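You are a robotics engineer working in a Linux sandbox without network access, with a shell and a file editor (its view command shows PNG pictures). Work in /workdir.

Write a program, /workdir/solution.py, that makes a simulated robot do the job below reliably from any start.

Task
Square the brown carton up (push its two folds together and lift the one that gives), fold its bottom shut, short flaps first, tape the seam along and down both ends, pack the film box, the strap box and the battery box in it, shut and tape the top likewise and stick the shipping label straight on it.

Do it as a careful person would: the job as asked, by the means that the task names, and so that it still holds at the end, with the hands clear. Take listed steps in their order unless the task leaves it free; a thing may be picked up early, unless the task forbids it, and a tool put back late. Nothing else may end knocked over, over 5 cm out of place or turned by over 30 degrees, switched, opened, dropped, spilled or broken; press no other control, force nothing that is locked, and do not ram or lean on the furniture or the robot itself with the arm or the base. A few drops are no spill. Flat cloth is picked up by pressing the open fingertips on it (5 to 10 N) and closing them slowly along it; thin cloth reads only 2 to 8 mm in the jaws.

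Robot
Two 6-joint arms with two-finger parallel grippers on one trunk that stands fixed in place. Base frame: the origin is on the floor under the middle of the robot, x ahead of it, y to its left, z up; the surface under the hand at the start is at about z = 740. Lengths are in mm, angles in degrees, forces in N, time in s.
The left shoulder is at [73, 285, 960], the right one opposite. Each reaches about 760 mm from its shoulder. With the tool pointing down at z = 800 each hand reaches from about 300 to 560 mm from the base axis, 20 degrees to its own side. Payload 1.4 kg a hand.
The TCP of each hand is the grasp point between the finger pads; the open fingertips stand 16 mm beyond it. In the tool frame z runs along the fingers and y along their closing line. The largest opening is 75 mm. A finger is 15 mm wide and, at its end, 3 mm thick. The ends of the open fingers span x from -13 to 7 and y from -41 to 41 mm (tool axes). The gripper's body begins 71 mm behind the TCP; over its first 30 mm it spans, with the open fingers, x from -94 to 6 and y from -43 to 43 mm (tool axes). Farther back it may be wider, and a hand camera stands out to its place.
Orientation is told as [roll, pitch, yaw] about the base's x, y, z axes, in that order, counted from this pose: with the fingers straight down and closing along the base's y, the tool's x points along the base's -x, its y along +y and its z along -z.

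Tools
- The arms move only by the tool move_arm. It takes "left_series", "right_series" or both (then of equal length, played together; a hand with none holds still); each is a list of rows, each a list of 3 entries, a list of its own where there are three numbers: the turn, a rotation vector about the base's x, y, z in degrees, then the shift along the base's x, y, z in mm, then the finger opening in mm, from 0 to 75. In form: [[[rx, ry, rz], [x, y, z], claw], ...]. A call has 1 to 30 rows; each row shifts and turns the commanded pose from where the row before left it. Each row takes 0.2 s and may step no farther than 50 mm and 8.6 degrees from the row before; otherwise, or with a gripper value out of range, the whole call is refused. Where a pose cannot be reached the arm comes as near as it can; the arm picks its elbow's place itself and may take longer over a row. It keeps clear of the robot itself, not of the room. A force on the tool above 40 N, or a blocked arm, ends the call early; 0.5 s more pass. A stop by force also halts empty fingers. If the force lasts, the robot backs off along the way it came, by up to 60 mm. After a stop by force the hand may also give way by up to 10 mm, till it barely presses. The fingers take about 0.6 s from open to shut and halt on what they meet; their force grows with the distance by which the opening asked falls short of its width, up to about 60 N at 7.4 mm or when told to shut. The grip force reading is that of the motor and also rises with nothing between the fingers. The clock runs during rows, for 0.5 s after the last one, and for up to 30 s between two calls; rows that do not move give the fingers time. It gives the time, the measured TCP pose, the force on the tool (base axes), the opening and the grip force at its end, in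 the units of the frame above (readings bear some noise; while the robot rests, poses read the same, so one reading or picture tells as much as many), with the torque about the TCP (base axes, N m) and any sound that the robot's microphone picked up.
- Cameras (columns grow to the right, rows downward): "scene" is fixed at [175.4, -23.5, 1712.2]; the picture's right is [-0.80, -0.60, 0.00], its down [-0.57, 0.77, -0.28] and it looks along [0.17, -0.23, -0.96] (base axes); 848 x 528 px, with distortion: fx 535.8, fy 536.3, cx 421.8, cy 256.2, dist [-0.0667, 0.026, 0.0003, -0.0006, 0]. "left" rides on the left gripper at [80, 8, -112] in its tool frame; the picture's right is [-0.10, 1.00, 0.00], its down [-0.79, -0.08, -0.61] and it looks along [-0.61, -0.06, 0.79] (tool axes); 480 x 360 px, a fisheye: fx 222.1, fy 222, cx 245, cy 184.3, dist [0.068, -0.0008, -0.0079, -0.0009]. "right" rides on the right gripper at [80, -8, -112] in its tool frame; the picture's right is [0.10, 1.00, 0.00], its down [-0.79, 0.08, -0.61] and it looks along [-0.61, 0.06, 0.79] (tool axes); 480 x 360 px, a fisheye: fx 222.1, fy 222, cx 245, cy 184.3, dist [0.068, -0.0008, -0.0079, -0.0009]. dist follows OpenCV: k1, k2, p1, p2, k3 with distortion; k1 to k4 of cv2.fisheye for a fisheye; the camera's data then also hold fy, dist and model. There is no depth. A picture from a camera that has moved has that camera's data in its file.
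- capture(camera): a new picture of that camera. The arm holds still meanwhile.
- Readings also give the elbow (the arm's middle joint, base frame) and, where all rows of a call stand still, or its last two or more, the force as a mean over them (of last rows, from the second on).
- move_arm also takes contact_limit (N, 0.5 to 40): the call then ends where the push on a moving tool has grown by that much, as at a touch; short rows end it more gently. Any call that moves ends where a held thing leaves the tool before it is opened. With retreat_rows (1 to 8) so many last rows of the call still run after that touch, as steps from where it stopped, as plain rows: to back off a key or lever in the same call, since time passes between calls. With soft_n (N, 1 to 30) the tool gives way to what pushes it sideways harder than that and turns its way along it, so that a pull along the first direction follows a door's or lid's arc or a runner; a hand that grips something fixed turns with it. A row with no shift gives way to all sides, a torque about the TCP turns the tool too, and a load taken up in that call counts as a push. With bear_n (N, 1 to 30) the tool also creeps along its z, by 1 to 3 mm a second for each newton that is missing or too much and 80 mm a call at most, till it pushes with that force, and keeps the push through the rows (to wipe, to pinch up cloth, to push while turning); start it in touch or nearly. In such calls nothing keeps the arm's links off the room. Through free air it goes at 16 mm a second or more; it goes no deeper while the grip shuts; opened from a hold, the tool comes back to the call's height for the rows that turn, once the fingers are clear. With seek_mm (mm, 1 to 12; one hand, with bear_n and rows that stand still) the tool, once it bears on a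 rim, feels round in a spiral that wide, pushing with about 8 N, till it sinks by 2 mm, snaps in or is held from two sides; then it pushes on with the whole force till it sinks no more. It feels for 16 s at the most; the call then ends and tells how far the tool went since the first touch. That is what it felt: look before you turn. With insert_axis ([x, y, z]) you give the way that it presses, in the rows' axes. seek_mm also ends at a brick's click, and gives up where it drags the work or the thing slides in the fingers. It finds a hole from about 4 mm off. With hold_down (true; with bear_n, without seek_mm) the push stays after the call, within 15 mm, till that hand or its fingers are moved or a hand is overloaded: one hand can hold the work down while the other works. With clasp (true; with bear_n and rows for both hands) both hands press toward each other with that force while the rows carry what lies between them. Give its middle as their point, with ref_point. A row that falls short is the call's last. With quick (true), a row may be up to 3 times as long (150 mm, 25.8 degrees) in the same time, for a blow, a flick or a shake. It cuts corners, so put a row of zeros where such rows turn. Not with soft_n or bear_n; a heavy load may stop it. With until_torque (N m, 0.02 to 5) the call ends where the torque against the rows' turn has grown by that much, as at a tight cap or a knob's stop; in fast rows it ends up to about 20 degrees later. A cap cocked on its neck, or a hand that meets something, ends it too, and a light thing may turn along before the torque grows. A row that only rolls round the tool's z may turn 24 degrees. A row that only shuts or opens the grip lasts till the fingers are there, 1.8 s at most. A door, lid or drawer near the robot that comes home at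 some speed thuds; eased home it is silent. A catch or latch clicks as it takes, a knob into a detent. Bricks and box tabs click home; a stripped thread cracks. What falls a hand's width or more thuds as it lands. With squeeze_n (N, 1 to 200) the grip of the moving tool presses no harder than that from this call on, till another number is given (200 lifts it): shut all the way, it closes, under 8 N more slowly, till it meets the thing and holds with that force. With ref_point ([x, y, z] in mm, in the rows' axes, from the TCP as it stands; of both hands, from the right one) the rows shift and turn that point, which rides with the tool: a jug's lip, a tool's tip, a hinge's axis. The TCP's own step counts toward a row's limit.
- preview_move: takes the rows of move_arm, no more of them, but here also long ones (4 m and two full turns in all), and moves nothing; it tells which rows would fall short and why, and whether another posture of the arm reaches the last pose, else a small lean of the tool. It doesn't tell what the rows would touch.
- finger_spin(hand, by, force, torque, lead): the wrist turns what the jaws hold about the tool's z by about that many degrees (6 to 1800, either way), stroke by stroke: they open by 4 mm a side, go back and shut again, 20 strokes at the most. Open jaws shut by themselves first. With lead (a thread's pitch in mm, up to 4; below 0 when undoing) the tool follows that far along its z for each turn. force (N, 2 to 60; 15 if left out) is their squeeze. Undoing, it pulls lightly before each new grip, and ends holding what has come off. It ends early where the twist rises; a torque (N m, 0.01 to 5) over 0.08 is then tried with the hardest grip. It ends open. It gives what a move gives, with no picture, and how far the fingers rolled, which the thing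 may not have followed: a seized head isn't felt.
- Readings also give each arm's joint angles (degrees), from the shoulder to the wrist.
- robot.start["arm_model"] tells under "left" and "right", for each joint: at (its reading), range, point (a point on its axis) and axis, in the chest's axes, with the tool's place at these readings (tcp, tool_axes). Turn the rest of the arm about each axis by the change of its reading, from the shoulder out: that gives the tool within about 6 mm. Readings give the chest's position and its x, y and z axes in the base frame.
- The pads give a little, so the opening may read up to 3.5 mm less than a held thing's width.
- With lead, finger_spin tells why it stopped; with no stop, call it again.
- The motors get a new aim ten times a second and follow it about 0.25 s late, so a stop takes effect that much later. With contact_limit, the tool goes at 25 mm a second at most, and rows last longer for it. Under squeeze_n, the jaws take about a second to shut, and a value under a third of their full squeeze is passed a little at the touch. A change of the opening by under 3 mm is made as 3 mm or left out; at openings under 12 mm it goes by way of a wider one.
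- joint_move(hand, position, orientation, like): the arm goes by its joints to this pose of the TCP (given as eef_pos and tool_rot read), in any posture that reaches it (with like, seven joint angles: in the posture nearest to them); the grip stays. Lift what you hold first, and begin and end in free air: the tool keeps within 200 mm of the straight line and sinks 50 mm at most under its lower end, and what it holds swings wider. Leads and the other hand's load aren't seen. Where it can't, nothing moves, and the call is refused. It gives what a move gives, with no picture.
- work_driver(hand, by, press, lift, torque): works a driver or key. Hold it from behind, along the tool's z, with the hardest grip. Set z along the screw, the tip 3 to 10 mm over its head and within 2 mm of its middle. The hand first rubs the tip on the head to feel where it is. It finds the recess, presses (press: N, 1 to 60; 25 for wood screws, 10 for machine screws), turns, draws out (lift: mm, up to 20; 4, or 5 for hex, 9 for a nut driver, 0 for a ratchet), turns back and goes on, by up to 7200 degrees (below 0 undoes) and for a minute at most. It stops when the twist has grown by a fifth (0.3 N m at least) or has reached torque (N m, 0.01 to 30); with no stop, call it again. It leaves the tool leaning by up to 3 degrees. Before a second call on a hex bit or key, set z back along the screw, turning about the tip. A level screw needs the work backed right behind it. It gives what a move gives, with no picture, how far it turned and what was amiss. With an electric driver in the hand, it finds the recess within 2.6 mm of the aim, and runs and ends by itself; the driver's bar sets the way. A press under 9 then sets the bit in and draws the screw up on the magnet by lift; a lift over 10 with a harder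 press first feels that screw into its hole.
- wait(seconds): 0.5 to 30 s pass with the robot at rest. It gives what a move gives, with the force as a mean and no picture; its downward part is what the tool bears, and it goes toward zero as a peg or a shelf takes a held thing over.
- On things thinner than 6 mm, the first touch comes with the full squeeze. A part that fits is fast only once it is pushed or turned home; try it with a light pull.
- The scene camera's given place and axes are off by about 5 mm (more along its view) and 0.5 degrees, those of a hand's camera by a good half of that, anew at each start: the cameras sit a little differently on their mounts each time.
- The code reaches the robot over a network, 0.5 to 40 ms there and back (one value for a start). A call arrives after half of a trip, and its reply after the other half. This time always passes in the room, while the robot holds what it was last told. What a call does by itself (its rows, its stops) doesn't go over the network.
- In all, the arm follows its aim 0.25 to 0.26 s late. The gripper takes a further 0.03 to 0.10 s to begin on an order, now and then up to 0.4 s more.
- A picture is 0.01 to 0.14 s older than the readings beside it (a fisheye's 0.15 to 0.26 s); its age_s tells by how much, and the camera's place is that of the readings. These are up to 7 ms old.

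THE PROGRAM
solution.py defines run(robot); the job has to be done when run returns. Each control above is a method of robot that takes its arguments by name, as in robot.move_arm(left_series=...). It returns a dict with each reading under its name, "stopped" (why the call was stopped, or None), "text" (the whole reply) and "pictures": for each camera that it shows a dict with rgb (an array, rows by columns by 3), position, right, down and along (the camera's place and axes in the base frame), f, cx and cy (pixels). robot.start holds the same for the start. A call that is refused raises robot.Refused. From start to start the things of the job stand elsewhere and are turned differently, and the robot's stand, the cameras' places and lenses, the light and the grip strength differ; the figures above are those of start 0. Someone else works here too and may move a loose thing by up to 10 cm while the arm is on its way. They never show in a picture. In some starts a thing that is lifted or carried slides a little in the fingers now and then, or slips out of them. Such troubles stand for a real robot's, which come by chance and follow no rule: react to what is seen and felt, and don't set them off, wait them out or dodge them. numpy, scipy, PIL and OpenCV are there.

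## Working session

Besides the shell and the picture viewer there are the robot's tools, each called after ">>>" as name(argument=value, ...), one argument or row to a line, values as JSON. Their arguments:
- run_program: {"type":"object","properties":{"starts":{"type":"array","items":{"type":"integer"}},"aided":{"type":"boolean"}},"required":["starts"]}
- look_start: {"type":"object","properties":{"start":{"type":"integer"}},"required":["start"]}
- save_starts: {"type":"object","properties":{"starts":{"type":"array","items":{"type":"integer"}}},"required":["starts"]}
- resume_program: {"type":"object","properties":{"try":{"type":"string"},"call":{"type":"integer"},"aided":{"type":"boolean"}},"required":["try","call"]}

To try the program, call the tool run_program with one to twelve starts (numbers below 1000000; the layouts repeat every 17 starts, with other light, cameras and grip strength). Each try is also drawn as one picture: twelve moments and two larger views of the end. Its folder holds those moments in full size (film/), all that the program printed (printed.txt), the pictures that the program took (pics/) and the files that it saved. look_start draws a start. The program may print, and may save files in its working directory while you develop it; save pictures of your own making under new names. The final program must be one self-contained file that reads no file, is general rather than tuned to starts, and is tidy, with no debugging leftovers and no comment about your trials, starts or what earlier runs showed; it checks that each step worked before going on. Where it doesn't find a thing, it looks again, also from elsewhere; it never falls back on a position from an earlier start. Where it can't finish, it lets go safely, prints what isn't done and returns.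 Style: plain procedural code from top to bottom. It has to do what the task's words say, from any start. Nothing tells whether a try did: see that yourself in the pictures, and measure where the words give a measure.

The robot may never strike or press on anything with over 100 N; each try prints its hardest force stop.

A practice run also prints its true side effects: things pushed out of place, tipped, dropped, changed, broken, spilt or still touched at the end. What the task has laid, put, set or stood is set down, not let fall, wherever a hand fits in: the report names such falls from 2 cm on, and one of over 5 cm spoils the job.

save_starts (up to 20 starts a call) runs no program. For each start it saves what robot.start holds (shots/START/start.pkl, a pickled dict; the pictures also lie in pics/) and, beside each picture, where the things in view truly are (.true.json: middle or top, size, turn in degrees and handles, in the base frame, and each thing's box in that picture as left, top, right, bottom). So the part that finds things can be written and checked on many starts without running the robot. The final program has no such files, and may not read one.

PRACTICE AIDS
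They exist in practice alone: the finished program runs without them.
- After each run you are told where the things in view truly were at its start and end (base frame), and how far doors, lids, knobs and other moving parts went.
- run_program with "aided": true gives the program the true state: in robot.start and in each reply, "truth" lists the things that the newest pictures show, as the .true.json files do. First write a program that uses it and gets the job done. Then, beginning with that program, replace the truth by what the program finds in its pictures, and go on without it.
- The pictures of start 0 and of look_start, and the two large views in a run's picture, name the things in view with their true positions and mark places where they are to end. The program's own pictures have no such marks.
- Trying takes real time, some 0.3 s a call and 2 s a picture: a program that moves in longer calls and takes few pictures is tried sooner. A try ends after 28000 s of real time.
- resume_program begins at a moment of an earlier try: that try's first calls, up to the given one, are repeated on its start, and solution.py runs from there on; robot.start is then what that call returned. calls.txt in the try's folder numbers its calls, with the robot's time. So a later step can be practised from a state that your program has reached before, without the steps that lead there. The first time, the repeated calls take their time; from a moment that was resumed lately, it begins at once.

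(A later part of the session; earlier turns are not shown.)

```bash
cd /workdir/w; sed -n 1,400p job.py
```

```text
from see import *  # DEV
from dbg import *  # DEV


# ------------------------------------------------------------------ looking round
GLANCES = {'left': [((330, -30, 910), (0, -40, -120)), ((390, 90, 980), (30, -10, -40)), ((430, 170, 900), (-30, -50, 0)),
                    ((420, 230, 920), (-50, 30, 30)), ((350, -240, 950), (-40, 30, 30))],
           'right': [((480, -360, 900), (-50, -40, 110)), ((320, -190, 930), (-10, 20, 110)), ((400, -450, 940), (-10, 0, 20)),
                     ((380, -290, 920), (50, 30, -70)), ((410, 20, 980), (20, -20, -60))]}
BOUNDS = {name: (-size[:2] / 2, size[:2] / 2, size[2]) for name, (colour, size) in BOXES.items()}
BOUNDS.update({'tape gun': ((-152, -60), (150, 62), 56), 'label': ((-57, -60), (85, 60), 75), 'carton': ((-79, -114), (79, 114), 181)})


def hand_balls(claw):
    """Balls (x, y, z, radius) that cover a hand, in its tool axes."""
    fingers = [(x, s * (claw / 2 + 2), z, r) for x, z, r in ((-3, 8, 6), (-15, -25, 10), (-35, -55, 18)) for s in (1, -1)]
    body = [(x, y, -88, 18) for x in (-78, -44, -10) for y in (-27, 27)] + [(-44, 0, -130, 40), (-44, 0, -166, 45)]
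    return np.array(fingers + body + [(40, 0, -122, 8), (80, 0, -112, 20)])


def outward(h, heading, radius, z, lean):
    return eased(h, at(vec(60, 300 * SIDE[h], z) + Rz(heading) @ vec(radius, 0, 0), rpy(0, -lean, heading)))


def parking(h, eye):
    """The heading and radius at which an arm hides least of the work from the scene camera."""
    work = np.vstack([block(range(300, 601, 50), range(-650, 301, 50), (760,)), block(range(300, 551, 25), range(-425, -49, 25), (745, 950))])
    rays = (work - eye) / np.linalg.norm(work - eye, axis=1, keepdims=True)

    def hidden(way):
        P = np.vstack([links(h, ik(h, *way[:2])[0])[0][1:5], way[0]])
        balls = np.vstack([np.linspace(a, b, 6) for a, b in zip(P, P[1:])]) - eye
        return np.sum(np.linalg.norm(np.cross(rays[:, None], balls), axis=2).min(1) < 85)

    return min(((heading * SIDE[h], radius) for heading in (100, 80, 120, 60, 40, 20, 0, -20, -40) for radius in (260, 190)),
               key=lambda p: hidden(outward(h, *p, 1070, 25)))


def park(*hands):
    ways = {h: outward(h, *S.parking[h], 1070, 25) for h in hands or HANDS}
    ways = {h: way for h, way in ways.items() if np.linalg.norm(S.aim[h][0] - way[0]) > 1}
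    if ways:
        travel(**ways)
        for h in ways: np.linalg.norm(lag(h)) > 12 and print('PARKLAG', h, I(lag(h)))  # DEV


def glance(h):
    move(rest=2, **{h: S.aim[h]})
    return take(h)


def views(*spots):
    """The scene camera's picture, then one from a hand over each of the spots."""
    park()
    yield take('scene')
    for h, spot in spots:
        travel(**{h: outward(h, azimuth(h, spot), 230, 1070, 18)})
        pic = glance(h)
        park(h)
        yield pic


def without(pic, name):
    """The picture with a thing blanked out, if its place is known."""
    if name not in S.things:
        return pic
    mask = np.zeros(pic['tones'].shape[:2])
    for solid in chain(*[solids for colour, solids in SHAPES[name][S.lies[name]]]):
        cv2.fillConvexPoly(mask, cv2.convexHull(project(pic, frame_of(S.things[name])(solid)).astype(np.int32)), 1)
    return dict(pic, tones=np.where(cv2.dilate(mask, np.ones((11, 11)))[..., None], np.float32(9), pic['tones']))


def spot(pic, name, lie, near, reach, turn):
    """Locates a loose thing. The label is hidden from the search for the box that has its colour."""
    return locate(without(pic, 'label') if name == 'strap box' else pic, SHAPES[name][lie], near, reach, turn)


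def find(*names):
    """Looks for loose things all over the table, and notes where and how they lie."""
    best = dict.fromkeys(names, 0.38)
    spots = [('left', (480, 100)), ('right', (460, -560)), ('right', (480, -100)), ('left', (480, 400))]
    for pic in views(*(spots[1:2] + spots if names == ('tape gun',) else spots)):
        for name, lie in [(name, lie) for name in names for lie in SHAPES[name]]:
            if best[name] < 0.64:
                place, quality = spot(pic, name, lie, vec(480, -150, 0), 550, 90 if name in BOXES else 180)
                versus(name, place, quality, pic, lie * (lie != 'face up'))  # DEV
                if quality > best[name]:
                    best[name], S.things[name], S.lies[name] = quality, place, lie
        if min(best.values()) >= 0.64:
            return
    for name in names:
        check(best[name] > 0.38, 'the %s is nowhere to be seen' % name)


def still_there(h, name):
    """Looks at a thing from the hand that is about to take it, or else from afar, and notes where it is now."""
    before, way, pic = S.things[name], S.aim[h], glance(h)
    place, quality = spot(pic, name, S.lies[name], before, 120, 36)
    versus(name, place, quality, pic)  # DEV
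    if quality > 0.35:
        S.things[name] = place
    else:
        find(name)
        travel(**{h: way})
    return (abs(S.things[name] - before) < (15, 15, 10)).all()


def bare(pic):
    """The part of the carton's outline in which the picture shows bare table."""
    z, radius = extent(S.shape)
    view = plan_view(pic, vec(*S.carton[:2], z), radius * 1.5 + 70, 2)
    return coloured(view['tones'], 'table')[paint(view, S.shape, S.carton) > 0].mean()


def see_carton(shapes):
    """Finds the carton again, and tells the key of the shape that suits it best.
    If another shape suits nearly as well in another place, a second view decides."""
    fits, pics = [(0.45, None, None)], (without(pic, 'tape gun') for pic in views(('right', S.carton), ('left', S.carton)))
    scene = next(pics)
    for pic in chain([scene], pics):
        for reach, turn in ((40, 12), (220, 48)):
            if fits[0][0] < 0.74:
                fits += [(*locate(pic, shape, S.carton, reach, turn)[::-1], key) for key, shape in shapes.items()]
                fits.sort(key=lambda f: -f[0])
        if fits[0][2] is not None: versus('carton', fits[0][1], fits[0][0], pic, fits[0][2], shapes)  # DEV
        if fits[0][0] > 0.7:
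            break
    quality, place, key = fits[0]
    check(key is not None, 'the carton is not to be seen as it should be')
    rivals = [f for f in fits if f[2] is not None and f[0] > quality - 0.08]
    if any(f[2] != key and np.hypot(*(f[1] - place)[:2]) > 15 for f in rivals):
        pic = next(pics, scene)
        print('   rivals', [(f[2], round(f[0], 2), round(fit(pic, shapes[f[2]], f[1], ())[1], 2)) for f in rivals])  # DEV
        quality, place, key = max(rivals, key=lambda f: f[0] + fit(pic, shapes[f[2]], f[1], ())[1])
    S.carton, S.shape = place, shapes[key]
    S.bare = bare(scene)
    return key


def see_standing():
    see_carton({'standing': standing_carton(S.hinge, **S.flaps)})


def approach(**ways):
    """Brings hands close to the carton, and makes sure that it is still in its place."""
    travel(**ways)
    more = bare(without(take('scene'), 'tape gun')) - S.bare
    if more > 0.015: print('   bare', round(S.bare, 3), round(more, 3))  # DEV
    check(more < 0.04, 'the carton has moved')


def packed():
    return not any(name in S.things for name in BOXES)


def holds(h, low, high):
    return low < width(h) < high


def lag(h):
    """How far the fingertips are from where they are meant to be."""
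    return fingertips(h) - S.aim[h][0] - 16 * S.aim[h][1][:, 2]


def survey():
    """Calibrates arms and cameras on the flat carton and the table's edges."""
    S.parking = {h: parking(h, np.array(S.robot.start['pictures']['scene']['position'])) for h in HANDS}
    S.errors = {name: np.zeros(len(spread)) for name, spread in SPREAD.items()}
    for _ in range(2):
        see_carton({0: FLAT_CARTON})
    pics, before = [take('scene')], S.carton
    S.height = 940
    for h, ways in GLANCES.items():
        for p, angles in ways:
            travel(**{h: at(p, rpy(*angles), claw=0)})
            pics.append(glance(h))
        park(h)
    S.height = 1010
    see_carton({0: FLAT_CARTON})
    check(abs(S.carton - before).max() < 3, 'the carton has moved')
    marks, disagreement = calibrate(pics, np.r_[before, table_edges(pics[0])])
    print('calibration', marks, disagreement)  # DEV
    S.carton, S.edge = marks[:3], marks[3]
    for h in HANDS:
        S.aim[h] = (*pose(h), np.zeros(6), None)
    check(disagreement < 1, 'the cameras do not agree')


def find_things():
    find('label', 'tape gun', *BOXES)
    S.gun_home = S.things['tape gun']


# ------------------------------------------------------------------ keeping clear
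def room(points, radii=0, handled='carton'):
    """The least distance of these balls from the things on the table, but for the one that is handled."""
    least = 200
    for name, place in dict(S.things, carton=S.carton).items():
        if name != handled:
            low, high, height = BOUNDS[name]
            local = (points - vec(*place[:2], TABLE)) @ Rz(place[2])
            beyond = local - np.clip(local, (*low, 0), (*high, height))
            least = min(least, (np.linalg.norm(beyond, axis=1) - radii).min())
    return least


def off_trunk(way):
    """By how many mm a hand keeps clear of the robot's trunk."""
    balls = hand_balls(0)
    x, y, z = (way[0] + balls[:, :3] @ way[1].T).T
    return np.max([x - balls[:, 3] - 172, abs(y) - 330, z - 1000], axis=0).min()


def leeway(h, way, handled='carton'):
    """How freely a hand takes up a waypoint: mm from things, or the like from the ends of its joints."""
    q, degrees = ik(h, *way[:2])
    balls = hand_balls(75 if way[3] is None else way[3])
    points = np.vstack([way[0] + balls[:, :3] @ way[1].T, links(h, q)[0][3]])
    return min(room(points, np.r_[balls[:, 3], 48], handled), 2 * degrees + 6, off_trunk(way))


# ------------------------------------------------------------------ squaring the carton up
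def backstop(place, push=0, down=0, up=0):
    """The shut left fingers on the table, as a stop for the fold that stays down."""
    Z = Rz(place[2])
    way = tip(frame_of(place, TABLE)(-15, 120 + up / 5, 1 + up), Z @ rpy(-26, -15), Z @ vec(0, -push, -down), 0)
    return eased('left', way, place[2])


def lifter(place, angle, push=0, out=0, up=0):
    """The shut right fingers against the fold that gives, when the side walls are at that angle."""
    Z, dip, lead = Rz(place[2]), angle * 0.6, np.interp(angle, (2, 10, 60, 75), (-2, 6, 6, 1))
    p = frame_of(place, TABLE)(-15, -109 - 150 * cos(angle) - out, 150 * sin(angle) + lead + up)
    R = Z @ rpy(np.interp(angle, (30, 75), (7, -5)), -15 - angle / 10)
    return eased('right', tip(p, R, Z @ vec(0, cos(dip), -sin(dip)) * push, 0), place[2])


def astride(place, angle, roll, up, across=0, claw=50):
    """The open right fingers astride the upper right fold."""
    R = Rz(place[2]) @ rpy(roll, -15)
    drop = claw * R[2, 1]
    y = -110 - 150 * cos(angle) + min(drop * cos(angle) / sin(angle), 10) + across
    p = frame_of(place, TABLE)(-15, y, 8 + 150 * sin(angle) - drop + up)
    return eased('right', tip(p, R, claw=claw, side=-claw / 2), place[2])


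def squaring_place():
    outline = np.vstack([block((-126, 126), np.linspace(-260, 110, 12), (0,)), block(np.linspace(-126, 126, 9), (-260, 110), (0,))])

    def merit(place):
        W = frame_of(place, TABLE)
        ways = [('left', backstop(place)), ('right', lifter(place, 2, out=20)), ('right', by_flap(W(-51, 0, 156), place[2], 35))]
        return min([room(W(outline)) - 25] + [leeway(h, way) for h, way in ways] + [12]) - abs(place[1] + 150) / 40 - abs(place[2]) / 8

    x = np.clip(S.edge + 270, 420, 445)
    return max((vec(x, y, yaw) for y in range(-100, -330, -10) for yaw in range(-20, 21, 5)), key=merit)


def slide_flat_carton(goal):
    a, b = [frame_of(place, 750)(np.clip(310 - S.carton[0], 0, 40), -75, 0) for place in (S.carton, goal)]
    turn = goal[2] - S.carton[2]
    start = eased('right', tip(a, rpy(0, -8, azimuth('right', a) - turn / 2), claw=75))[1]
    drag = unit(b - a + 1e-3) * 4
    approach(right=eased('right', tip(a + 50 * UP, start, claw=75)))
    move(speed=12, rest=2, right=[tip(a, start), tip(a, start, -9 * UP)])
    move(speed=15, turn=3, rest=2, right=[tip(a, start, drag - 9 * UP), tip(b, Rz(turn) @ start, drag - 9 * UP)])
    show('right')  # DEV
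    move(speed=15, right=tip(b + 50 * UP, Rz(turn) @ start))
    S.carton = goal


def raise_fold(place):
    """Pushes the two folds together and lifts the one that gives. If the whole carton tilts instead, pushes harder."""
    approach(left=backstop(place, up=55), right=lifter(place, 2, out=22, up=55))
    move(speed=12, left=backstop(place, up=14), right=lifter(place, 2, out=20, up=14))
    move(speed=3, rest=2, left=backstop(place), right=lifter(place, 2, out=20))
    show()  # DEV
    for hardest in (26, 30, 33):
        for angle, push in ((2, 5), (2, hardest), (10, hardest), (20, 16), (30, 12), (45, 8), (55, 7)):
            with suppress(Trouble):
                move(speed=6, turn=3, rest=1, left=backstop(place, 0.7 * push, 3 + push / 5), right=lifter(place, angle, push))
            if angle in (10, 55): show()  # DEV
        if (fingertips('right') - S.aim['right'][0]) @ Rz(place[2])[:, 1] > -15:
            move(speed=6, turn=3, rest=3, left=backstop(place, 3, 4), right=lifter(place, 75, 5))
            move(speed=12, right=[lifter(place, 55), lifter(place, 35), lifter(place, 25, out=30, up=10)])
            return
        move(speed=8, rest=1, right=[lifter(place, 25, 8), lifter(place, 2, 5)])
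    raise Trouble('the fold does not give')


def fold_over(place):
    """Folds the tube far over the other way and holds it there, so that it springs back to square."""
    W, Z = frame_of(place, TABLE), Rz(place[2])
    move(speed=20, right=[shifted('right', 70 * UP), astride(place, 25, 35, 75, -22, 72)])
    move(speed=12, rest=1, right=astride(place, 25, 35, 0, -22, 72))
    stages = (30, 35, 3, 0), (45, 35, 8, 10), (60, 32, 12, 15), (75, 30, 12, 15), (90, 30, 3, 15), (102, 28, -10, 10)
    move(speed=10, rest=1, right=[astride(place, *stage) for stage in stages])
    move(speed=15, left=[eased('left', tip(W(-30, 200, 110), Z @ rpy(-40, -15))), eased('left', tip(W(-80, 330, 170), Z @ rpy(-20, -15)))])
    move(speed=8, rest=1, right=[astride(place, *stage) for stage in ((115, 25, -12, 5), (130, 20, -12), (135, 15, -20))])
    wait(25)
    show('right'); shot('135')  # DEV
    stages = (130, 15, 5), (115, 15, 10, -5), (100, 15, 15, -10), (80, 25, 25, -25), (70, 25, 70, -45)
    move(speed=10, right=[astride(place, *stage) for stage in stages])


def square_up():
    shapes = {0: FLAT_CARTON, **{angle: lying_carton(angle) for angle in (20, 35, 50, 70, 80, 85, 90, 95, 100)}}
    goal, S.angle = squaring_place(), see_carton(shapes)
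    print('squaring place', goal)  # DEV
    for _ in range(3):
        if S.angle == 0 and (abs(S.carton - goal) > (15, 12, 6)).any():
            slide_flat_carton(goal)
            S.angle = see_carton(shapes)
    if S.angle == 0:
        raise_fold(S.carton)
    elif S.angle < 80:
        approach(left=backstop(S.carton, up=55), right=astride(S.carton, 25, 35, 75, -22, 72))
        move(speed=5, rest=1, left=[backstop(S.carton), backstop(S.carton, 3, 4)])
    if S.angle < 80:
        fold_over(S.carton)
        S.angle = see_carton(shapes)
    check(S.angle >= 80, 'it does not stay open')


def by_flap(hinge, yaw, slope, bend=None, claw=None):
    """The right hand on the long flap that has this hinge; at slope 90 it comes from above."""
    Q = Rz(yaw) @ Ry(slope)
    return at(hinge - Rz(yaw) @ Ry(slope if bend is None else bend) @ vec(54, 0, 0), frame(Q @ Rz(20)[:, 0], y=Q @ UP), claw=claw)


def stand_up():
    """Lifts the tube by its near upper flap and stands it on its far end."""
    S.hinge, S.flaps = 917, dict(far=0, near=0, short=0)
    shapes = {'lying': lying_carton(S.angle), 'standing': standing_carton(S.hinge)}
    if see_carton(shapes) == 'standing':
        return
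    find(*BOXES)
    S.work = goal = work_place()
    yaw = S.carton[2]
    print('work place', goal)  # DEV
    hinge = frame_of(S.carton, TABLE)(-51, -75 * cos(S.angle), 6 + 150 * sin(S.angle))
    way = by_flap(hinge, yaw, 35, 0, 75)
    approach(right=at(way[0] - 60 * way[1][:, 2] + 20 * UP, way[1], claw=75))
    move(speed=15, rest=1, right=way)
    for claw, bend, up in ((40, 5, 0), (24, 15, 4), (14, 25, 6), (0, 35, 8)):
        with suppress(Trouble):
            move(rest=1, right=by_flap(hinge + up * UP, yaw, 35, bend, claw))
    grip(right=0)
    show('right')  # DEV
    check(holds('right', 1, 10), 'the flap is not in the fingers')

    def tilted(angle, up):
        return eased('right', by_flap(vec(goal[0] - 79, goal[1], TABLE + up) + Ry(angle) @ vec(-177, 0, 156), 0, 80), 0)

    S.height = 1070
    move(speed=15, turn=4, rest=2, right=[by_flap(hinge + 70 * UP, yaw, 55), tilted(68, 25)])
    S.carton = goal
    move(speed=10, rest=2, right=[tilted(69, -4), tilted(78, -4), tilted(88, -4)])
    show('right'); shot('stand')  # DEV
    grip(right=40)
    move(right=eased('right', shifted('right', -60 * S.aim['right'][1][:, 2])))
    check(see_carton(shapes) == 'standing', 'it has fallen back')


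# ------------------------------------------------------------------ folding the flaps
def at_short_flap(h, place, inward, up, lean, claw=75, push=(0, 0)):
    """The inner of the open fingers at a short flap, the outer one outside its wall. It pushes inward and down."""
    p = frame_of(place, S.hinge - 4)(-10, SIDE[h] * (110 - inward), up)
    force = -Rz(place[2]) @ vec(0, SIDE[h] * push[0], push[1])
    ways = [eased(h, tip(p, rpy(-SIDE[h] * (lean + more), -20, place[2]), force, claw, -SIDE[h] * (claw / 2 + 2)), place[2])
            for more in (0, 5, 10, 15)]
    return next((way for way in ways if margin(h, way) > 4), ways[-1])


def fold_short_flaps():
    """Folds both in at once, and squeezes them toward their walls so far that they spring back to level."""
    def both(*stages):
        return together(*[{h: at_short_flap(h, S.carton, *stage) for h in HANDS} for stage in stages])

    def arc(angle, lean):
        return 54 * sin(angle), 54 * cos(angle), lean, 75, (1 + angle / 30) * vec(cos(angle), sin(angle))

    see_standing()
    approach(**{h: at_short_flap(h, S.carton, -30, 100, 25) for h in HANDS})
    move(speed=15, **both((-25, 55, 25)))
    move(speed=10, **both((-5, 54, 25), arc(20, 25), arc(45, 25), arc(70, 20), arc(95, 15), (40, -35, 12, 75, (0, 2))))
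    show(); shot('arc')  # DEV
    move(speed=8, rest=2, options=dict(squeeze_n=16), **both((35, -38, 10, 50, (0, 2)), (20, -36, 8, 20, (0, 2))))
    wait(6)
    show(); shot('short')  # DEV
    astride_walls = lag('left')[1] - lag('right')[1] < 18
    squeezed = all(holds(h, 10, 44 if packed() else 27) and lag(h)[2] < 20 for h in HANDS)
    move(speed=15, options=dict(squeeze_n=200), **both((35, -30, 12, 60), (38, 10, 15), (20, 50, 20), (-10, 110, 25)))
    check(astride_walls and squeezed, 'they do not go down far enough')
    S.flaps['short'] = 90


def at_long_flap(place, side, angle, out=0, down=0, claw=None):
    """The left hand at the left corner of the far (side 1) or near long flap, folded in by that angle."""
    Q = Rz(place[2]) @ Ry(-side * angle)
```

```bash
cd /workdir/w; sed -n 400,800p job.py
```

```text
    Q = Rz(place[2]) @ Ry(-side * angle)
    R = Q @ frame((0, -cos(8), -sin(8)), x=(0, sin(8), -cos(8)))
    return at(frame_of(place, S.hinge)(side * 77, 0, 0) + Q @ vec(0, 100, 58) - out * R[:, 2], R, push=-down * UP, claw=claw)


def fold_long_flap(flap, side):
    """Takes a long flap by its corner and rolls it down. It springs back by less than half the way."""
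    see_standing()
    approach(left=at_long_flap(S.carton, side, S.flaps[flap], 60, claw=60))
    move(speed=15, rest=1, left=at_long_flap(S.carton, side, S.flaps[flap]))
    grip(3, left=0)
    check(holds('left', 1, 7), 'it is not in the fingers')
    for angle in (35, 55, 68, 80):
        if angle > S.flaps[flap] and np.linalg.norm(lag('left')) < 14:
            move(speed=15, turn=5, left=at_long_flap(S.carton, side, angle, down=2 + angle / 25))
            S.flaps[flap] = 0.57 * angle
    show('left'); shot('down')  # DEV
    folded = np.linalg.norm(lag('left')) < 14
    if folded:
        wait(6)
    move(speed=15, turn=5, left=at_long_flap(S.carton, side, S.flaps[flap] + 4, down=1))
    grip(2, left=25)
    move(speed=20, left=at_long_flap(S.carton, side, S.flaps[flap] + 4, 60))
    check(folded, 'it jams')


# ------------------------------------------------------------------ taping
GUN_LEAN = 15


def gun_point(along, left):
    """A point of the gun, in the axes of the hand that holds it."""
    return vec((along + 60) * cos(GUN_LEAN), -(left + 17), (along + 60) * sin(GUN_LEAN))


def at_handle(place, up=0, claw=None):
    u = Rz(place[2])[:, 0]
    return at(frame_of(place, 769 + up)(-60, -17, 0), frame(u * sin(GUN_LEAN) - UP * cos(GUN_LEAN), x=u), claw=claw)


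def over_gun(place, claw=None):
    p, R = at_handle(place, 120)[:2]
    inward = Rz(azimuth('right', p)) @ vec(-10, 0, 0)
    ways = [at(p + k * inward, R, claw=claw) for k in range(5)]
    return next((way for way in ways if margin('right', way) > 4), ways[-1])


def gun_reach(place):
    return min(margin('right', at_handle(place, up)) for up in (0, 70))


def swivelled(place):
    """The gun's place once the closing jaws have turned it about its handle as far as the wrist needs."""
    handle = frame_of(place)(-60, -17, 0)
    places = [vec(*(handle - Rz(yaw) @ vec(-60, -17, 0))[:2], yaw) for yaw in place[2] + np.arange(16)]
    return next((p for p in places if gun_reach(p) > 1.5), max(places, key=gun_reach))


def handy(place):
    """The nearest place toward the right arm's base at which the gun is in easy reach."""
    places = [place - Rz(azimuth('right', place)) @ vec(inward, 0, 0) for inward in range(0, 140, 10)]
    return next((p for p in places if gun_reach(swivelled(p)) > 1.5 and np.hypot(*(p[:2] - (60, -300))) < 570), place)


def topple_gun():
    """Pushes a gun that stands on its edge over, so that it lies face up."""
    def way(left, z):
        p = frame_of(S.things['tape gun'], z)(30, left if S.lies['tape gun'] == 'on its roll' else -left, 0)
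        return eased('right', tip(p, rpy(0, 0, azimuth('right', p)), claw=0))

    check(leeway('right', way(60, 825), 'tape gun') > 0, 'the tape gun is out of reach')
    travel(right=way(60, 825))
    move(speed=8, rest=3, right=way(-35, 825))
    move(right=way(-35, 920))


def across_handle(place, turn, along, left, z, lean=0, claw=None):
    """The right hand across the gun's handle, leaning along it as far as its reach asks."""
    R = Rz(place[2]) @ Ry(-lean) @ rpy(0, 0, turn)
    outward = place[2] + 180 * (cos(place[2] - azimuth('right', place)) < 0)
    return eased('right', at(frame_of(place, z)(along, left, 0), R, claw=claw), outward)


def fetch_gun_back(goal):
    """Lifts a gun that has fallen, lets it swing down in loose fingers, and lays it face up near the goal."""
    def taking(turn, up=0, claw=None):
        return across_handle(S.things['tape gun'], turn, -92, 17 if face_down else -17, 763 + up, claw=claw)

    def laying(turn, more):
        stages = (20, 1000, 55), (20, 945, 55), (-35, 900, 45), (-75, 835, 25), (-92, 769, 5), (-92, 880, 5)
        return [across_handle(goal + (0, -2 * more, more), turn + 180 * face_down, along, -17, z, lean) for along, z, lean in stages]

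    def merit(how):
        ways = taking(how[0]), taking(how[0], 110), *laying(*how)
        return min(*[leeway('right', way, 'tape gun') for way in ways], 12) - how[1] / 20

    face_down = S.lies['tape gun'] == 'face down'
    turn, more = max(((turn, more) for turn in (0, 180) for more in range(0, 50, 10)), key=merit)
    print('fetch gun', face_down, turn, more, round(merit((turn, more))))  # DEV
    check(merit((turn, more)) > -10, 'the tape gun is out of reach')
    travel(right=taking(turn, 110, 75))
    check(still_there('right', 'tape gun'), 'the tape gun has moved')
    move(speed=15, rest=1, right=taking(turn))
    move(rest=7, options=dict(squeeze_n=18), right=taking(turn, claw=0))
    check(holds('right', 18, 30), 'the tape gun is not in the fingers')
    S.load['right'] = (5, vec(0, 0, 100))
    yaws = S.things['tape gun'][2] + turn, goal[2] + more + turn + 180 * face_down
    hanging = [at((285, -510, 998), rpy(0, 0, yaw)) for yaw in yaws]
    move(speed=12, turn=4, swing=True, rest=2, right=[taking(turn, 110), hanging[0]])
    rel('hang')  # DEV
    move(rest=5, options=dict(squeeze_n=200), right=hanging[0])
    move(speed=15, turn=5, swing=True, right=[hanging[1], laying(turn, more)[0]])
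    rel('over')  # DEV
    S.load['right'] = None
    move(speed=10, turn=4, rest=1, right=laying(turn, more)[1:-1])
    rel('laid')  # DEV
    grip(3, right=60)
    move(speed=20, right=laying(turn, more)[-1])


def shift_gun(goal):
    """Sets the gun down at the goal, with the hand the other way round, which reaches farther."""
    def way(place, up=0, claw=None):
        return eased('right', at(frame_of(place, 769 + up)(-50, -17, 0), rpy(0, -5, place[2]), claw=claw), place[2])

    def within(*tolerance):
        return S.lies['tape gun'] == 'face up' and (abs(S.things['tape gun'] - goal) < tolerance).all()

    find('tape gun')
    if S.lies['tape gun'] in ('on its roll', 'on its roller'):
        topple_gun()
        find('tape gun')
        check(S.lies['tape gun'] in ('face up', 'face down'), 'the tape gun stands on its edge')
    if not within(160, 160, 55):
        fetch_gun_back(goal)
        find('tape gun')
        check(within(160, 160, 55), 'the tape gun does not lie as it should')
    if not within(20, 20, 10):
        travel(right=way(S.things['tape gun'], 110, 75))
        check(still_there('right', 'tape gun'), 'the tape gun has moved')
        move(speed=15, rest=1, right=way(S.things['tape gun']))
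        grip(4, right=0)
        move(speed=10, turn=3, rest=2, right=[way(S.things['tape gun'], 10), way(goal, 10), way(goal)])
        grip(3, right=60)
        move(speed=20, right=way(goal, 120))
        find('tape gun')
        check(within(20, 20, 10), 'the tape gun lies askew')
    S.gun_astray = False


def hub_breadth():
    """How many pixels broad the right camera sees the red hub of the gun in its hand."""
    tones = glance('right')['tones'][:100]
    return (tones[..., 0] + tones[..., 1] / 2 > 0.68).sum(1).max()


def carry_gun(*ways, speed=30):
    move(speed=speed, swing=True, right=list(ways))
    breadth = hub_breadth()
    if abs(breadth - S.hub) > 3: print('   hub', S.hub, breadth)  # DEV
    check(abs(breadth - S.hub) < 0.055 * S.hub, 'the tape gun has slid in the fingers')


def take_gun():
    before = S.things['tape gun']
    travel(right=over_gun(swivelled(before), 75))
    if not still_there('right', 'tape gun'):
        S.gun_home, S.gun_astray = S.gun_home + S.things['tape gun'] - before, True
        raise Trouble('the tape gun has been moved')
    place = S.things['tape gun'] = swivelled(S.things['tape gun'])
    move(speed=15, rest=1, right=[at_handle(place, 50), at_handle(place)])
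    grip(4, right=0)
    grip(3, right=0)
    show('right')  # DEV
    S.gun_astray = True
    check(holds('right', 18, 27), 'the tape gun is not in the fingers')
    S.hub, S.load['right'] = hub_breadth(), (5, gun_point(18, -3))


def put_gun_down():
    place = S.things['tape gun']
    check(holds('right', 18, 27), 'the tape gun has slipped out')
    move(swing=True, right=over_gun(place))
    move(speed=15, rest=1, right=[at_handle(place, 60), at_handle(place, 12)])
    S.load['right'] = None
    move(speed=8, rest=1, right=at_handle(place))
    grip(3, right=60)
    move(speed=20, right=[at_handle(place, 60), over_gun(place)])


def at_roller(place, y, up, slope, push=0, down=0):
    """The gun's roller on the line of the seam; at slope 90 its handle points straight up."""
    t = Rz(place[2])[:, 1]
    u, v = -cos(slope) * t - sin(slope) * UP, cos(slope) * UP - sin(slope) * t
    R = frame(u * sin(GUN_LEAN) - np.cross(u, v) * cos(GUN_LEAN), x=u)
    return at(frame_of(place, S.hinge + 2)(0, y, up), R, gun_point(138, -48), push * t - down * UP)


def on_ridge(place, up, down=0, claw=75):
    """The open left fingers astride the long flaps."""
    way = tip(frame_of(place, S.hinge + 2)(0, 75, up), rpy(0, -46, place[2] - 78), -down * UP, claw)
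    return eased('left', way, place[2] - 78)


def brace(place, push=0, out=0, up=0):
    """The shut left fingers against the left wall, where they take up the roller's push."""
    p = frame_of(place, S.hinge - 18)(0, 114 + out, up)
    return tip(p, rpy(0, -60, place[2] - 90), Rz(place[2]) @ vec(0, -push, 0), 0)


def roller_place():
    p, R = pose('right')
    return (p + R @ gun_point(138, -48) - frame_of(S.carton, S.hinge + 2)(0, 0, 0)) @ Rz(S.carton[2])


def unwound():
    return ' '.join(S.heard).count('rip')


def roll(*stages, braced=False):
    ways = dict(right=[at_roller(S.carton, *stage) for stage in stages])
    if braced:
        ways['left'] = [brace(S.carton, stage[3]) for stage in stages]
    move(speed=8, rest=1, **ways)
    print(' roller', I(roller_place()), I(S.reply['right_wrist_force']), width('right'), unwound(), 'left', I(lag('left')), round(np.linalg.norm(S.sent['right'][0] - read_pose('right')[0])))  # DEV


def roll_along_seam():
    """Rolls the tape on past the middle of the seam, and pulls it off against the blade."""
    check(roller_place()[2] > 0, 'the roller has missed the top')
    before = unwound()
    roll((35, 12.5, 90, 1, 6))
    shot('taped')  # DEV
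    check(unwound() > before + 1, 'the tape does not stick on the seam')
    check('snap' not in ' '.join(S.heard), 'the tape has torn')
    move(speed=12, right=[at_roller(S.carton, 35, 14, 118, 0, 3), at_roller(S.carton, 20, 60, 120), at_roller(S.carton, -150, 110, 105)])
    print('heard', S.heard)  # DEV


def tack_seam():
    """While the left hand holds the long flaps down, joins them with a first strip."""
    place, S.heard = S.carton, []
    approach(left=on_ridge(place, 75))
    weight = 62 / softness('left', on_ridge(place, 6), UP)
    move(speed=8, rest=2, left=[on_ridge(place, *stage) for stage in ((50,), (25, 5, 70), (6, weight, 62))])
    show('left'); shot('hold')  # DEV
    carry_gun(at_roller(place, -150, 110, 105))
    move(speed=15, right=at_roller(place, -90, 30, 90))
    roll((-90, 12, 90, 0, 3), (-90, 12, 90, 0, 6.5))
    roll_along_seam()
    move(speed=12, left=[on_ridge(place, 8, 2, 62), on_ridge(place, 75)])


def lay_strip():
    """While the left hand backs the carton, tapes up its right end and on along the seam."""
    place, S.heard = S.carton, []
    approach(left=brace(place, 0, 30, 70))
    carry_gun(at_roller(place, -190, 60, 100))
    move(speed=15, left=brace(place, 0, 20), right=at_roller(place, -150, -40, 108))
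    roll(*[(-126, -43, 108, push) for push in (0, 2, 3.5, 5, 6)], braced=True)
    roll((-126, -30, 106, 6, -1))
    z = -30 - roller_place()[2]
    roll((-126, z - 8, 104, 6, -1))
    check(unwound(), 'the tape does not stick on the wall')
    y = roller_place()[1]
    roll((y, z - 6, 102, 1, -1), (y + 1, z + 18, 97, 1, -1), (y + 7, z + 20, 95, 1, -1), braced=True)
    y += 7 + np.clip(y + 24 - roller_place()[1], -8, 20)
    roll((y, z + 20, 92, 1, -1), (y, 12, 90, 1, 3), (y, 12, 90, 1, 6.5))
    roll_along_seam()
    move(speed=15, left=[brace(place, 0, 20), brace(place, 0, 30, 70)])


def tape_end():
    if S.gun_astray:
        shift_gun(handy(S.gun_home))
    see_standing()
    take_gun()
    try:
        carry_gun(at_handle(S.things['tape gun'], 60), over_gun(S.things['tape gun']), speed=15)
        if S.flaps['near'] < 90:
            tack_seam()
        lay_strip()
    except Trouble:
        if np.linalg.norm(roller_place()) < 200:
            move(speed=12, left=shifted('left', 0), right=[at_roller(S.carton, roller_place()[1] - 15, 60, 105), at_roller(S.carton, -150, 110, 105)])
        raise
    finally:
        put_gun_down()
    S.flaps.update(far=90, near=90)
    S.gun_astray = False


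def pushers(place, half, lever, out=0, up=0):
    """A shut hand on the carton's far side and one on its near side, set to turn it clockwise."""
    Z, middle = Rz(place[2]), vec(*place[:2], S.hinge - 33 + up)
    arm = Z @ vec(half + out, -lever, 0)
    ways = [eased('left', tip(middle - arm, rpy(0, -52, place[2] / 9 - 66 - k) @ Rz(k - 45 - place[2] / 2), claw=0)) for k in range(0, 25, 2)]
    return dict(left=next((way for way in ways if off_trunk(way) > 15), ways[-1]),
                right=eased('right', at(middle + arm, Z @ DOWN, (7, 0, 16), claw=0)))


def turn_quarter(done, half, lever):
    """Turns the carton on by a quarter, from a yaw of about -done."""
    goal = S.work - (0, 0, done + 90)
    see_standing()
    if S.carton[2] - goal[2] > 35:
        start = S.carton + (0, 0, done)
        end = vec(*np.clip(goal, start - 25, start + 25)[:2], -90)
        approach(**pushers(start, half, lever, 25, 70))
        S.carton = (start + end) / 2 - (0, 0, done)
        way = [pushers(place, half, lever) for place in np.linspace(start, end, 7)]
        move(speed=12, rest=1, **together(pushers(start, half, lever, 25), *way))
        show(); shot('spun')  # DEV
        move(speed=15, **together(pushers(end, half, lever, 25), pushers(end, half, lever, 25, 80)))
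        S.carton = end - (0, 0, done)
        see_standing()
    check(S.carton[2] - goal[2] < 35, 'it has not turned')
    stand_at(goal)
    S.carton = S.carton + (0, 0, 2 * done)


# ------------------------------------------------------------------ moving it and turning it over
def clasp(h, middle, yaw, pitch, dip, half, push=0):
    """The shut fingers against the wall on their side, half a carton's breadth from its middle."""
    outside = Rz(yaw) @ vec(0, SIDE[h], 0)
    R = Rz(yaw) @ Ry(pitch) @ frame(vec(0, -SIDE[h] * cos(dip), -sin(dip)), x=(-1, 0, 0))
    return tip(middle + (half + 2) * outside, R, -push * outside, 0)


def carry_clasped(path, half, push):
    """Both hands clasp the carton and go through a row of middles, yaws and tilts."""
    def freedom(h, pitch, dip):
        return min(leeway(h, clasp(h, middle, yaw, pitch + tilt, dip, half + 10)) for middle, yaw, tilt in path)

    def both(middle, yaw, tilt, out=0, push=0):
        return {h: clasp(h, middle, yaw, pitch + tilt, dip, half + out, push) for h, (pitch, dip) in holding.items()}

    postures = [(pitch, dip) for pitch in range(-90, 30, 5) for dip in (35, 45, 55)]
    holding = {h: max(postures, key=lambda posture: freedom(h, *posture)) for h in HANDS}
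    push = min(push, *[66 / softness(h, way, vec(0, 1, 0)) for h, way in both(*path[0]).items()])
    print('clasp', holding, I([freedom(h, *holding[h]) for h in HANDS]), round(push, 1))  # DEV
    (middle, yaw, tilt), (end, last_yaw, last_tilt) = path[0], path[-1]
    approach(**both(middle + 60 * UP, yaw, last_tilt / 6, 45))
    move(speed=15, **both(*path[0], 25))
    move(speed=8, rest=2, **together(both(*path[0]), both(*path[0], 0, push)))
    pivot(path[0])  # DEV
    move(speed=10, turn=4, rest=4, **together(*[both(*stage, 0, push) for stage in path[1:-1]]))
    pivot(path[-2])  # DEV
    move(speed=8, rest=1, **both(*path[-1], 0, push))
    pivot(path[-1]); shot('carried')  # DEV
    move(speed=8, rest=1, **together(both(*path[-1], 0, 2), both(*path[-1], 25)))
    move(speed=20, **both(end + 50 * UP, last_yaw, last_tilt * 2 / 3, 60))


def astray(goal):
    return (abs(S.carton - goal) > (24, 24, 10)).any()


def slide_to(goal, z):
    """Slides the carton to a goal at which it stands lengthwise or crosswise, holding it at height z."""
    places = np.linspace(S.carton, goal, 4)
    carry_clasped([(vec(x, y, z), yaw - goal[2], 0) for x, y, yaw in places], 79 if goal[2] % 180 else 114, 8.5)
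    S.carton = goal


def stand_at(goal):
    if astray(goal):
        slide_to(goal, S.hinge - 45)
        see_standing()
        check(not astray(goal), 'it has not come along')


def back_to_work_place():
    see_standing()
    stand_at(S.work)


def tilt_over(goal, height, nearer, depth):
    """Lifts the carton by a point at that height and nearer than its middle, so that it swings onto its far side,
    which is depth beyond the middle, and sets it down at the goal."""
    start, end = vec(*frame_of(S.carton)(-nearer, 0, 0)[:2], TABLE + height), vec(*goal[:2], TABLE + nearer + depth)
    top = TABLE + np.hypot(height, nearer + depth) + 15
    carry_clasped([(start, S.carton[2], 0), (vec(*start[:2], top), S.carton[2], 34),
                   (vec(*end[:2], top), 0, 60), (end + (5, 0, -2), 0, 70)], 114, 11)
    S.carton = goal


def lies_on_side():
    """On its side, the half-shut carton shows a plain wall from above: no tape and no opening."""
    see_carton({'lying': lying_carton(90, 55)})
    pic, wall = take('scene'), frame_of(S.carton, 898)(block(range(-110, 41, 2), range(-98, 99, 2), (0,)))
    tones = sample(pic['tones'], project(pic, wall.reshape(76, 99, 3)))
    steps = np.linalg.norm([tones[3:, 3:] - tones[:-3, :-3], tones[3:, :-3] - tones[:-3, 3:]], axis=3).max(0)
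    print('   plain', (steps > 0.2).mean().round(3))  # DEV
    if (steps > 0.2).mean() < 0.065:
        return True
    S.carton = S.carton - (35, 0, 0)
    see_standing()
    return False
```

```bash
cd /workdir/w; sed -n 800,1140p job.py
```

```text
def lying_place():
    return vec(max(S.work[0] + 15, 430), S.work[1], 0)


def lay_on_side():
    if not lies_on_side():
        stand_at(S.work)
        tilt_over(lying_place(), 129, 38, 79)
        check(lies_on_side(), 'it has fallen back')


def set_upright():
    S.hinge, S.flaps = 846, dict(far=0, near=0, short=0)
    lying = lies_on_side()
    if lying and astray(lying_place()):
        slide_to(lying_place(), TABLE + 70)
        lying = lies_on_side()
    if lying:
        tilt_over(S.work, 79, 21, 55)
        check(not lies_on_side(), 'it has fallen back')
    S.height = 1010
    stand_at(S.work)


def work_place(wanted=(430, -180)):
    """Where, near the wanted place, the carton can stand and turn freely, with both hands reaching it."""
    def merit(place):
        ways = [('left', at_short_flap('left', place, -25, 55, 25)), ('left', at_short_flap('left', place, 22, -34, 8)),
                ('left', at_long_flap(place, 1, 0)), ('right', at_roller(place, -150, -40, 108)),
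                ('left', clasp('left', vec(*place[:2], 792), 0, 0, 50, 124))]
        reach = min(leeway(h, way) for h, way in ways)
        lying = frame_of(place, TABLE)(block(np.linspace(-125, 100, 6), (-114, 114), (0,)))
        return min(room(vec(*place[:2], TABLE)[None]) - 145, room(lying) - 20, reach, 10) - np.hypot(*(place[:2] - wanted)) / 12

    return max((vec(x, y, 0) for x in range(400, 451, 10) for y in range(-180, -330, -10) if S.edge + 90 < x < max(S.edge + 245, 401)), key=merit)


# ------------------------------------------------------------------ packing
def at_box(name, place, lean=0, off=0, roll=0, up=0, claw=None):
    """A hand across a box, its camera toward the box's yaw. With lean its fingers point away from there."""
    u = Rz(place[2])[:, 0]
    p = vec(*place[:2], TABLE + BOXES[name][1][2] - 3 + up) + off * u
    return at(p, turned(u * roll) @ frame(-UP * cos(lean) - u * sin(lean), x=u), claw=claw)


def access(h, name, place, *how):
    """The leeway of a hand at a box and on its way up from there."""
    least = leeway(h, at_box(name, place, *how), name)
    if least < 3:
        return least - 50
    low = at_box(name, place, *how, 60)
    return min(least, *[leeway(h, at(*between(low, raised(h, low), t)), name) for t in (0, 0.25, 0.5)])


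def packing_grip(name, place):
    """The best upright grip of the right hand, as the carton needs it: its leeway, the turn of the box's yaw, and how."""
    off = 22 * (name == 'battery box')
    return max((min(access('right', name, place + (0, 0, turn), 0, off, roll), 30) - abs(roll) / 3, turn, (0, off, roll))
               for turn in (0, 180) for roll in (-12, 0, 12))


def relay(name):
    """A hand, a grip and a free spot with which a box gets into the reach of the packing grip."""
    size, place = BOXES[name][1], S.things[name]
    outline = block(np.linspace(-0.5, 0.5, 5) * size[0], np.linspace(-0.5, 0.5, 3) * size[1], (0,))
    spots = [vec(x, y, yaw) for x in range(int(max(S.edge + 60, 270)), int(S.edge + 330), 30) for y in range(-480, 181, 30)
             for yaw in range(0, 180, 30) if 250 < np.hypot(x - 60, y + 300) < 545]
    spots = [(packing_grip(name, p)[0], p) for p in spots if room(frame_of(p, TABLE)(outline), handled=name) > 22]
    spots = sorted(spots, key=lambda t: -t[0])[:150]
    plans = []
    for h in HANDS:
        grips = [(min(access(h, name, place + (0, 0, turn), lean, off, roll), 25) - abs(lean) / 10 - off / 10 - abs(roll) / 3, turn, lean, off, roll)
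                 for turn in (0, 180) for lean in (-30, -15, 0, 15, 30, 40, 50) for off in (0, size[0] / 2 - 18) for roll in (-20, -10, 0, 10, 20)]
        for taking, turn, lean, off, roll in sorted(grips)[-2:]:
            for again, goal in spots if taking > -20 else ():
                for end in (0, 180):
                    merit = min(taking + 5, again, access(h, name, goal + (0, 0, end), lean, off, 0))
                    plans.append((min(merit, 25) - np.linalg.norm((goal - place)[:2]) / 100, h, turn, (lean, off, roll), goal + (0, 0, end)))
    return max(plans, key=lambda plan: plan[0], default=(-99, None, None, None, None))


def pick_box(h, name, turn, how):
    def way(up, claw=None):
        return at_box(name, S.things[name] + (0, 0, turn), *how, up, claw)

    breadth, height = BOXES[name][1][1:]
    travel(**{h: way(70, 75)})
    check(still_there(h, name), 'the %s has moved' % name)
    move(speed=15, rest=1, **{h: [way(35), way(0)]})
    show(h)  # DEV
    grip(3, **{h: breadth - 12})
    if width(h) < breadth - 6:
        grip(3, **{h: height - 12})
        if holds(h, height - 5, height + 3):
            tipped = [at_box(name, S.things[name] + (0, 0, turn), *how[:2], roll, 3) for roll in (50, -50)]
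            move(turn=4, rest=2, **{h: max(tipped, key=lambda w: leeway(h, w, name))})
            raise Trouble('the %s stood on its edge' % name)
    check(holds(h, breadth - 6, breadth + 6), 'the %s is not in the fingers' % name)
    S.load[h] = (1.5, vec(0, 0, 15))
    move(speed=15, rest=1, **{h: way(50)})
    show(h)  # DEV


def set_box_down(h, name, goal, lean, off, roll=0):
    def way(up):
        return at_box(name, goal, lean, off, roll, up)

    travel(**{h: way(50)})
    move(speed=12, **{h: way(10)})
    S.load[h] = None
    move(speed=6, rest=1, **{h: way(0)})
    grip(2, **{h: 75})
    move(speed=20, **{h: way(60)})
    S.things[name] = goal


def berth(name):
    """A box's place in the carton and the height of its underside. The two long boxes lie side by side
    on the floor and the small one across them, all clear of the short flaps' sweep."""
    x, turn, floor = {'film box': (39, 90, 748), 'strap box': (-39, 90, 748), 'battery box': (-11, 0, 788)}[name]
    return vec(*frame_of(S.carton)(x, 0, 0)[:2], S.carton[2] + turn), floor


def put_in(name):
    size, W, Z = BOXES[name][1], frame_of(S.carton), Rz(S.carton[2])
    top = berth(name)[1] + size[2]
    if name == 'battery box':
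        ways = [at(W(x, 2, z), Z @ DOWN) for x, z in ((-38, 975), (-38, 845), (-33, top + 10), (-33, top - 3))]
    else:
        side = 1 if name == 'film box' else -1
        stages = (0, -12, 975, 0), (18, -12, 880, 6), (30, -8, 838, 10), (33, -3, 820, 10), (33, -3, top + 15, 10), (33, -3, top + 3, 10)
        ways = [at(W(side * x, y, z), Z @ Ry(-side * roll) @ rpy(0, 0, 90)) for x, y, z, roll in stages]
    ways[0] = eased('right', ways[0])
    approach(right=ways[0])
    move(speed=10, right=ways[1:-1])
    S.load['right'] = None
    move(speed=6, rest=1, right=ways[-1])
    show('right'); shot('in')  # DEV
    check(lag('right')[2] < 16, 'the %s does not go down' % name)
    grip(2, right=size[1] + 8)
    move(speed=15, right=ways[-2::-1])


def is_packed(name):
    travel(right=eased('right', at(frame_of(S.carton)(0, -12, 1010), rpy(0, 0, S.carton[2] + 90))))
    pic, (place, floor) = glance('right'), berth(name)
    found, quality = locate(pic, box_shape(name, floor), place, 40, 18)
    versus(name, found, quality, pic); print('   berth', I(place))  # DEV
    return quality > 0.4


def fetch_box(names):
    """Takes whichever of these boxes is the handiest in the packing grip, and tells its name and how it was taken.
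    A box that is out of that grip's reach is brought nearer first; a carton that is in the way is slid aside."""
    for _ in range(4):
        find(*names)
        (merit, turn, how), name = max((packing_grip(name, S.things[name]), name) for name in names)
        if merit >= 8:
            print(' direct', name, round(merit), turn, how)  # DEV
            pick_box('right', name, turn, how)
            return name, turn, how
        (merit, h, turn, how, goal), name = max(((relay(name), name) for name in names), key=lambda plan: plan[0][0])
        print(' relay', name, round(merit), h, turn, how, goal)  # DEV
        aside = work_place((400, -320))
        if merit < 10 and astray(aside):
            stand_at(aside)
        else:
            check(merit > -15, 'the %s is out of reach' % name)
            pick_box(h, name, turn, how)
            set_box_down(h, name, goal, *how[:2])
    raise Trouble('no box can be brought into reach')


def pack(*names):
    see_standing()
    if not (S.fetched and is_packed(S.fetched)):
        name, turn, how = fetch_box([name for name in names if name in S.things])
        S.fetched = name
        try:
            put_in(name)
        except Trouble:
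            if holds('right', BOXES[name][1][1] - 6, BOXES[name][1][1] + 6):
                set_box_down('right', name, S.things[name] + (0, 0, turn), *how)
            raise
        check(is_packed(name), 'the %s is not to be seen in the carton' % name)
    del S.things[S.fetched]
    S.fetched, S.work = None, work_place()


# ------------------------------------------------------------------ the label, and tidying up
def at_label(place, z, roll, along, up, slope, claw=None):
    """The left fingers above and below a label that lies at place and height z, so far along it."""
    return tip(frame_of(place, z)(along, 0, up), rpy(0, slope - 90, place[2]) @ Rz(roll), claw=claw)


def label_goal():
    return vec(*frame_of(S.carton)(32, 0, 0)[:2], S.carton[2] - 90)


def fetch_label():
    """Pinches the end of the label that stands out of the feeder and peels it off."""
    def way(roll, slope, along, up, claw=None):
        return at_label(S.things['label'], 815, roll, along, up, slope, claw)

    def merit(how):
        taking = [leeway('left', way(*how, along, up), 'label') for along, up in ((-42, 0), (-120, 45))]
        return min(*taking, leeway('left', at_label(label_goal(), 848, how[0], -38, 12, 20)), 15) - how[1] / 5

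    find('label')
    how = max(((roll, slope) for roll in (90, -90) for slope in (15, 22, 30, 38)), key=merit)
    print('label', how, round(merit(how)))  # DEV
    travel(left=way(*how, -95, 45, 40))
    check(still_there('left', 'label'), 'the label has moved')
    move(speed=10, rest=2, left=[way(*how, -75, 6), way(*how, -42, 0)])
    show('left'); shot('label', 130, c=vec(*S.things['label'][:2], 815))  # DEV
    grip(3, left=0)
    move(speed=8, left=[way(*how, -80, 10), way(*how, -120, 45)])
    move(speed=15, left=way(*how, -120, 140))
    show('left')  # DEV
    park()
    check(spot(take('scene'), 'label', 'face up', S.things['label'], 12, 6)[1] < 0.5, 'it is still on the feeder')
    S.label_roll = how[0]


def see_label(near, rise, slope):
    """Looks along the label from the right hand. Its left end is so high above the carton."""
    travel(right=eased('right', at(frame_of(S.carton)(32, -70, 1010), rpy(0, 0, S.carton[2] + 90), claw=75)))
    sheet = np.array([(x * cos(slope), y, 846 + rise - (x + 57) * sin(slope)) for x in (-57, 57) for y in (-38, 38)])
    pic = glance('right')
    place, quality = locate(pic, [('white', [sheet])], near, 40, 24)
    versus('label', place, quality, pic); print('   goal', I(near)); crop(pic, vec(*near[:2], 850), 130, 'lab', overlay(pic, [('white', [sheet])], place))  # DEV
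    check(quality > 0.3, 'the label is not to be seen')
    return place


def lay_label():
    """Lowers the label on the carton, pins its free end with the right hand and draws the left one off."""
    def way(along, up):
        return at_label(aim, 848, S.label_roll, along, up, 20)

    see_standing()
    aim = goal = label_goal()
    approach(left=way(-38, 65))
    seen = see_label(goal, 74, 20)
    if abs(goal[2] - seen[2]) > 3 or abs(goal[0] - seen[0]) > 6:
        aim = goal + (goal - seen) * (1, 0, 0.8)
    move(speed=6, rest=1, left=[way(-32, 35), way(-38, 12)])
    pin, R = frame_of(goal, 848)(35, 0, 0), rpy(0, -15, 20)
    travel(right=tip(pin + 40 * UP, R, claw=0))
    move(speed=8, rest=2, right=[tip(pin, R), tip(pin, R, -5 * UP)])
    S.label_roll, off = None, [way(-83, 20), way(-100, 85)]
    grip(3, left=14)
    move(speed=8, left=off[0])
    move(speed=20, left=off[1])
    show('right'); shot('laid', 130)  # DEV
    move(speed=12, right=[tip(pin, R), tip(pin + 40 * UP, R)])


def press_label():
    see_standing()
    place, R = see_label(label_goal(), 0, 0), rpy(0, -15, 20)
    travel(right=tip(frame_of(place, 890)(0, 0, 0), R, claw=0))
    for along, across in ((0, 0), (-42, 22), (-42, -22), (42, -22), (42, 22)):
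        p = frame_of(place, 848)(along, across, 0)
        move(speed=12, rest=1, right=[tip(p + 20 * UP, R), tip(p, R), tip(p, R, -5 * UP)])
        move(speed=12, right=[tip(p, R), tip(p + 20 * UP, R)])
    check((abs(see_label(place, 0, 0) - label_goal()) < (15, 40, 8)).all(), 'it lies askew')


def straighten_gun():
    shift_gun(S.gun_home)


# ------------------------------------------------------------------ the job
def shutting(end):
    return [('fold the short %s flaps' % end, fold_short_flaps),
            ('fold the far %s flap' % end, fold_long_flap, 'far', 1),
            ('fold the near %s flap' % end, fold_long_flap, 'near', -1),
            ('tape one end of the %s' % end, tape_end),
            ('turn the carton crosswise', turn_quarter, 0, 79, 88),
            ('turn its other end to the tape gun', turn_quarter, 90, 114, 54),
            ('tape the other end of the %s' % end, tape_end)]


STEPS = [('calibrate the cameras', survey),
         ('find the things', find_things),
         ('square the carton up', square_up),
         ('stand it bottom up', stand_up),
         *shutting('bottom'),
         ('lay the carton on its side', lay_on_side),
         ('set it upright', set_upright),
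         ('pack the first long box', pack, 'film box', 'strap box'),
         ('pack the second long box', pack, 'film box', 'strap box'),
         ('pack the battery box', pack, 'battery box'),
         ('slide the carton to where it can be shut', back_to_work_place),
         *shutting('top'),
         ('put the tape gun straight', straighten_gun),
         ('take the label', fetch_label),
         ('lay it on the carton', lay_label),
         ('press it down straight', press_label)]


def let_go():
    """Opens the hands that are down at the work, draws them back and parks the arms."""
    for _ in range(3):
        with suppress(Trouble, S.robot.Refused):
            for h in HANDS:
                S.load[h] = None
                if S.aim[h][0][2] < S.height - 5 and not (h == 'left' and S.label_roll):
                    move(rest=2, options=dict(squeeze_n=200), **{h: shifted(h, 0, min(width(h) + 20, 75))})
                    move(speed=15, **{h: eased(h, shifted(h, 15 * UP - 45 * S.aim[h][1][:, 2]))})
            return park()


def run(robot):
    start_arms(robot)
    S.teal, S.things, S.lies, S.carton = {}, {}, {}, vec(430, -160, 0)
    S.fetched, S.label_roll, S.gun_astray = None, None, True
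    for number, (what, step, *arguments) in enumerate(STEPS):
        if skip(number): continue  # DEV
        for attempt in range(6):
            try:
                step(*arguments)
                break
            except (Trouble, robot.Refused) as trouble:
                print('Trying to %s: %s.' % (what, trouble))
                let_go()
                if D.once: return  # DEV
        else:
            print('Not done: %s.' % '; '.join(step[0] for step in STEPS[number:]))
            return
    park()
    if D.last < 27: return  # DEV
    print('The carton is packed, taped and labelled.')
```

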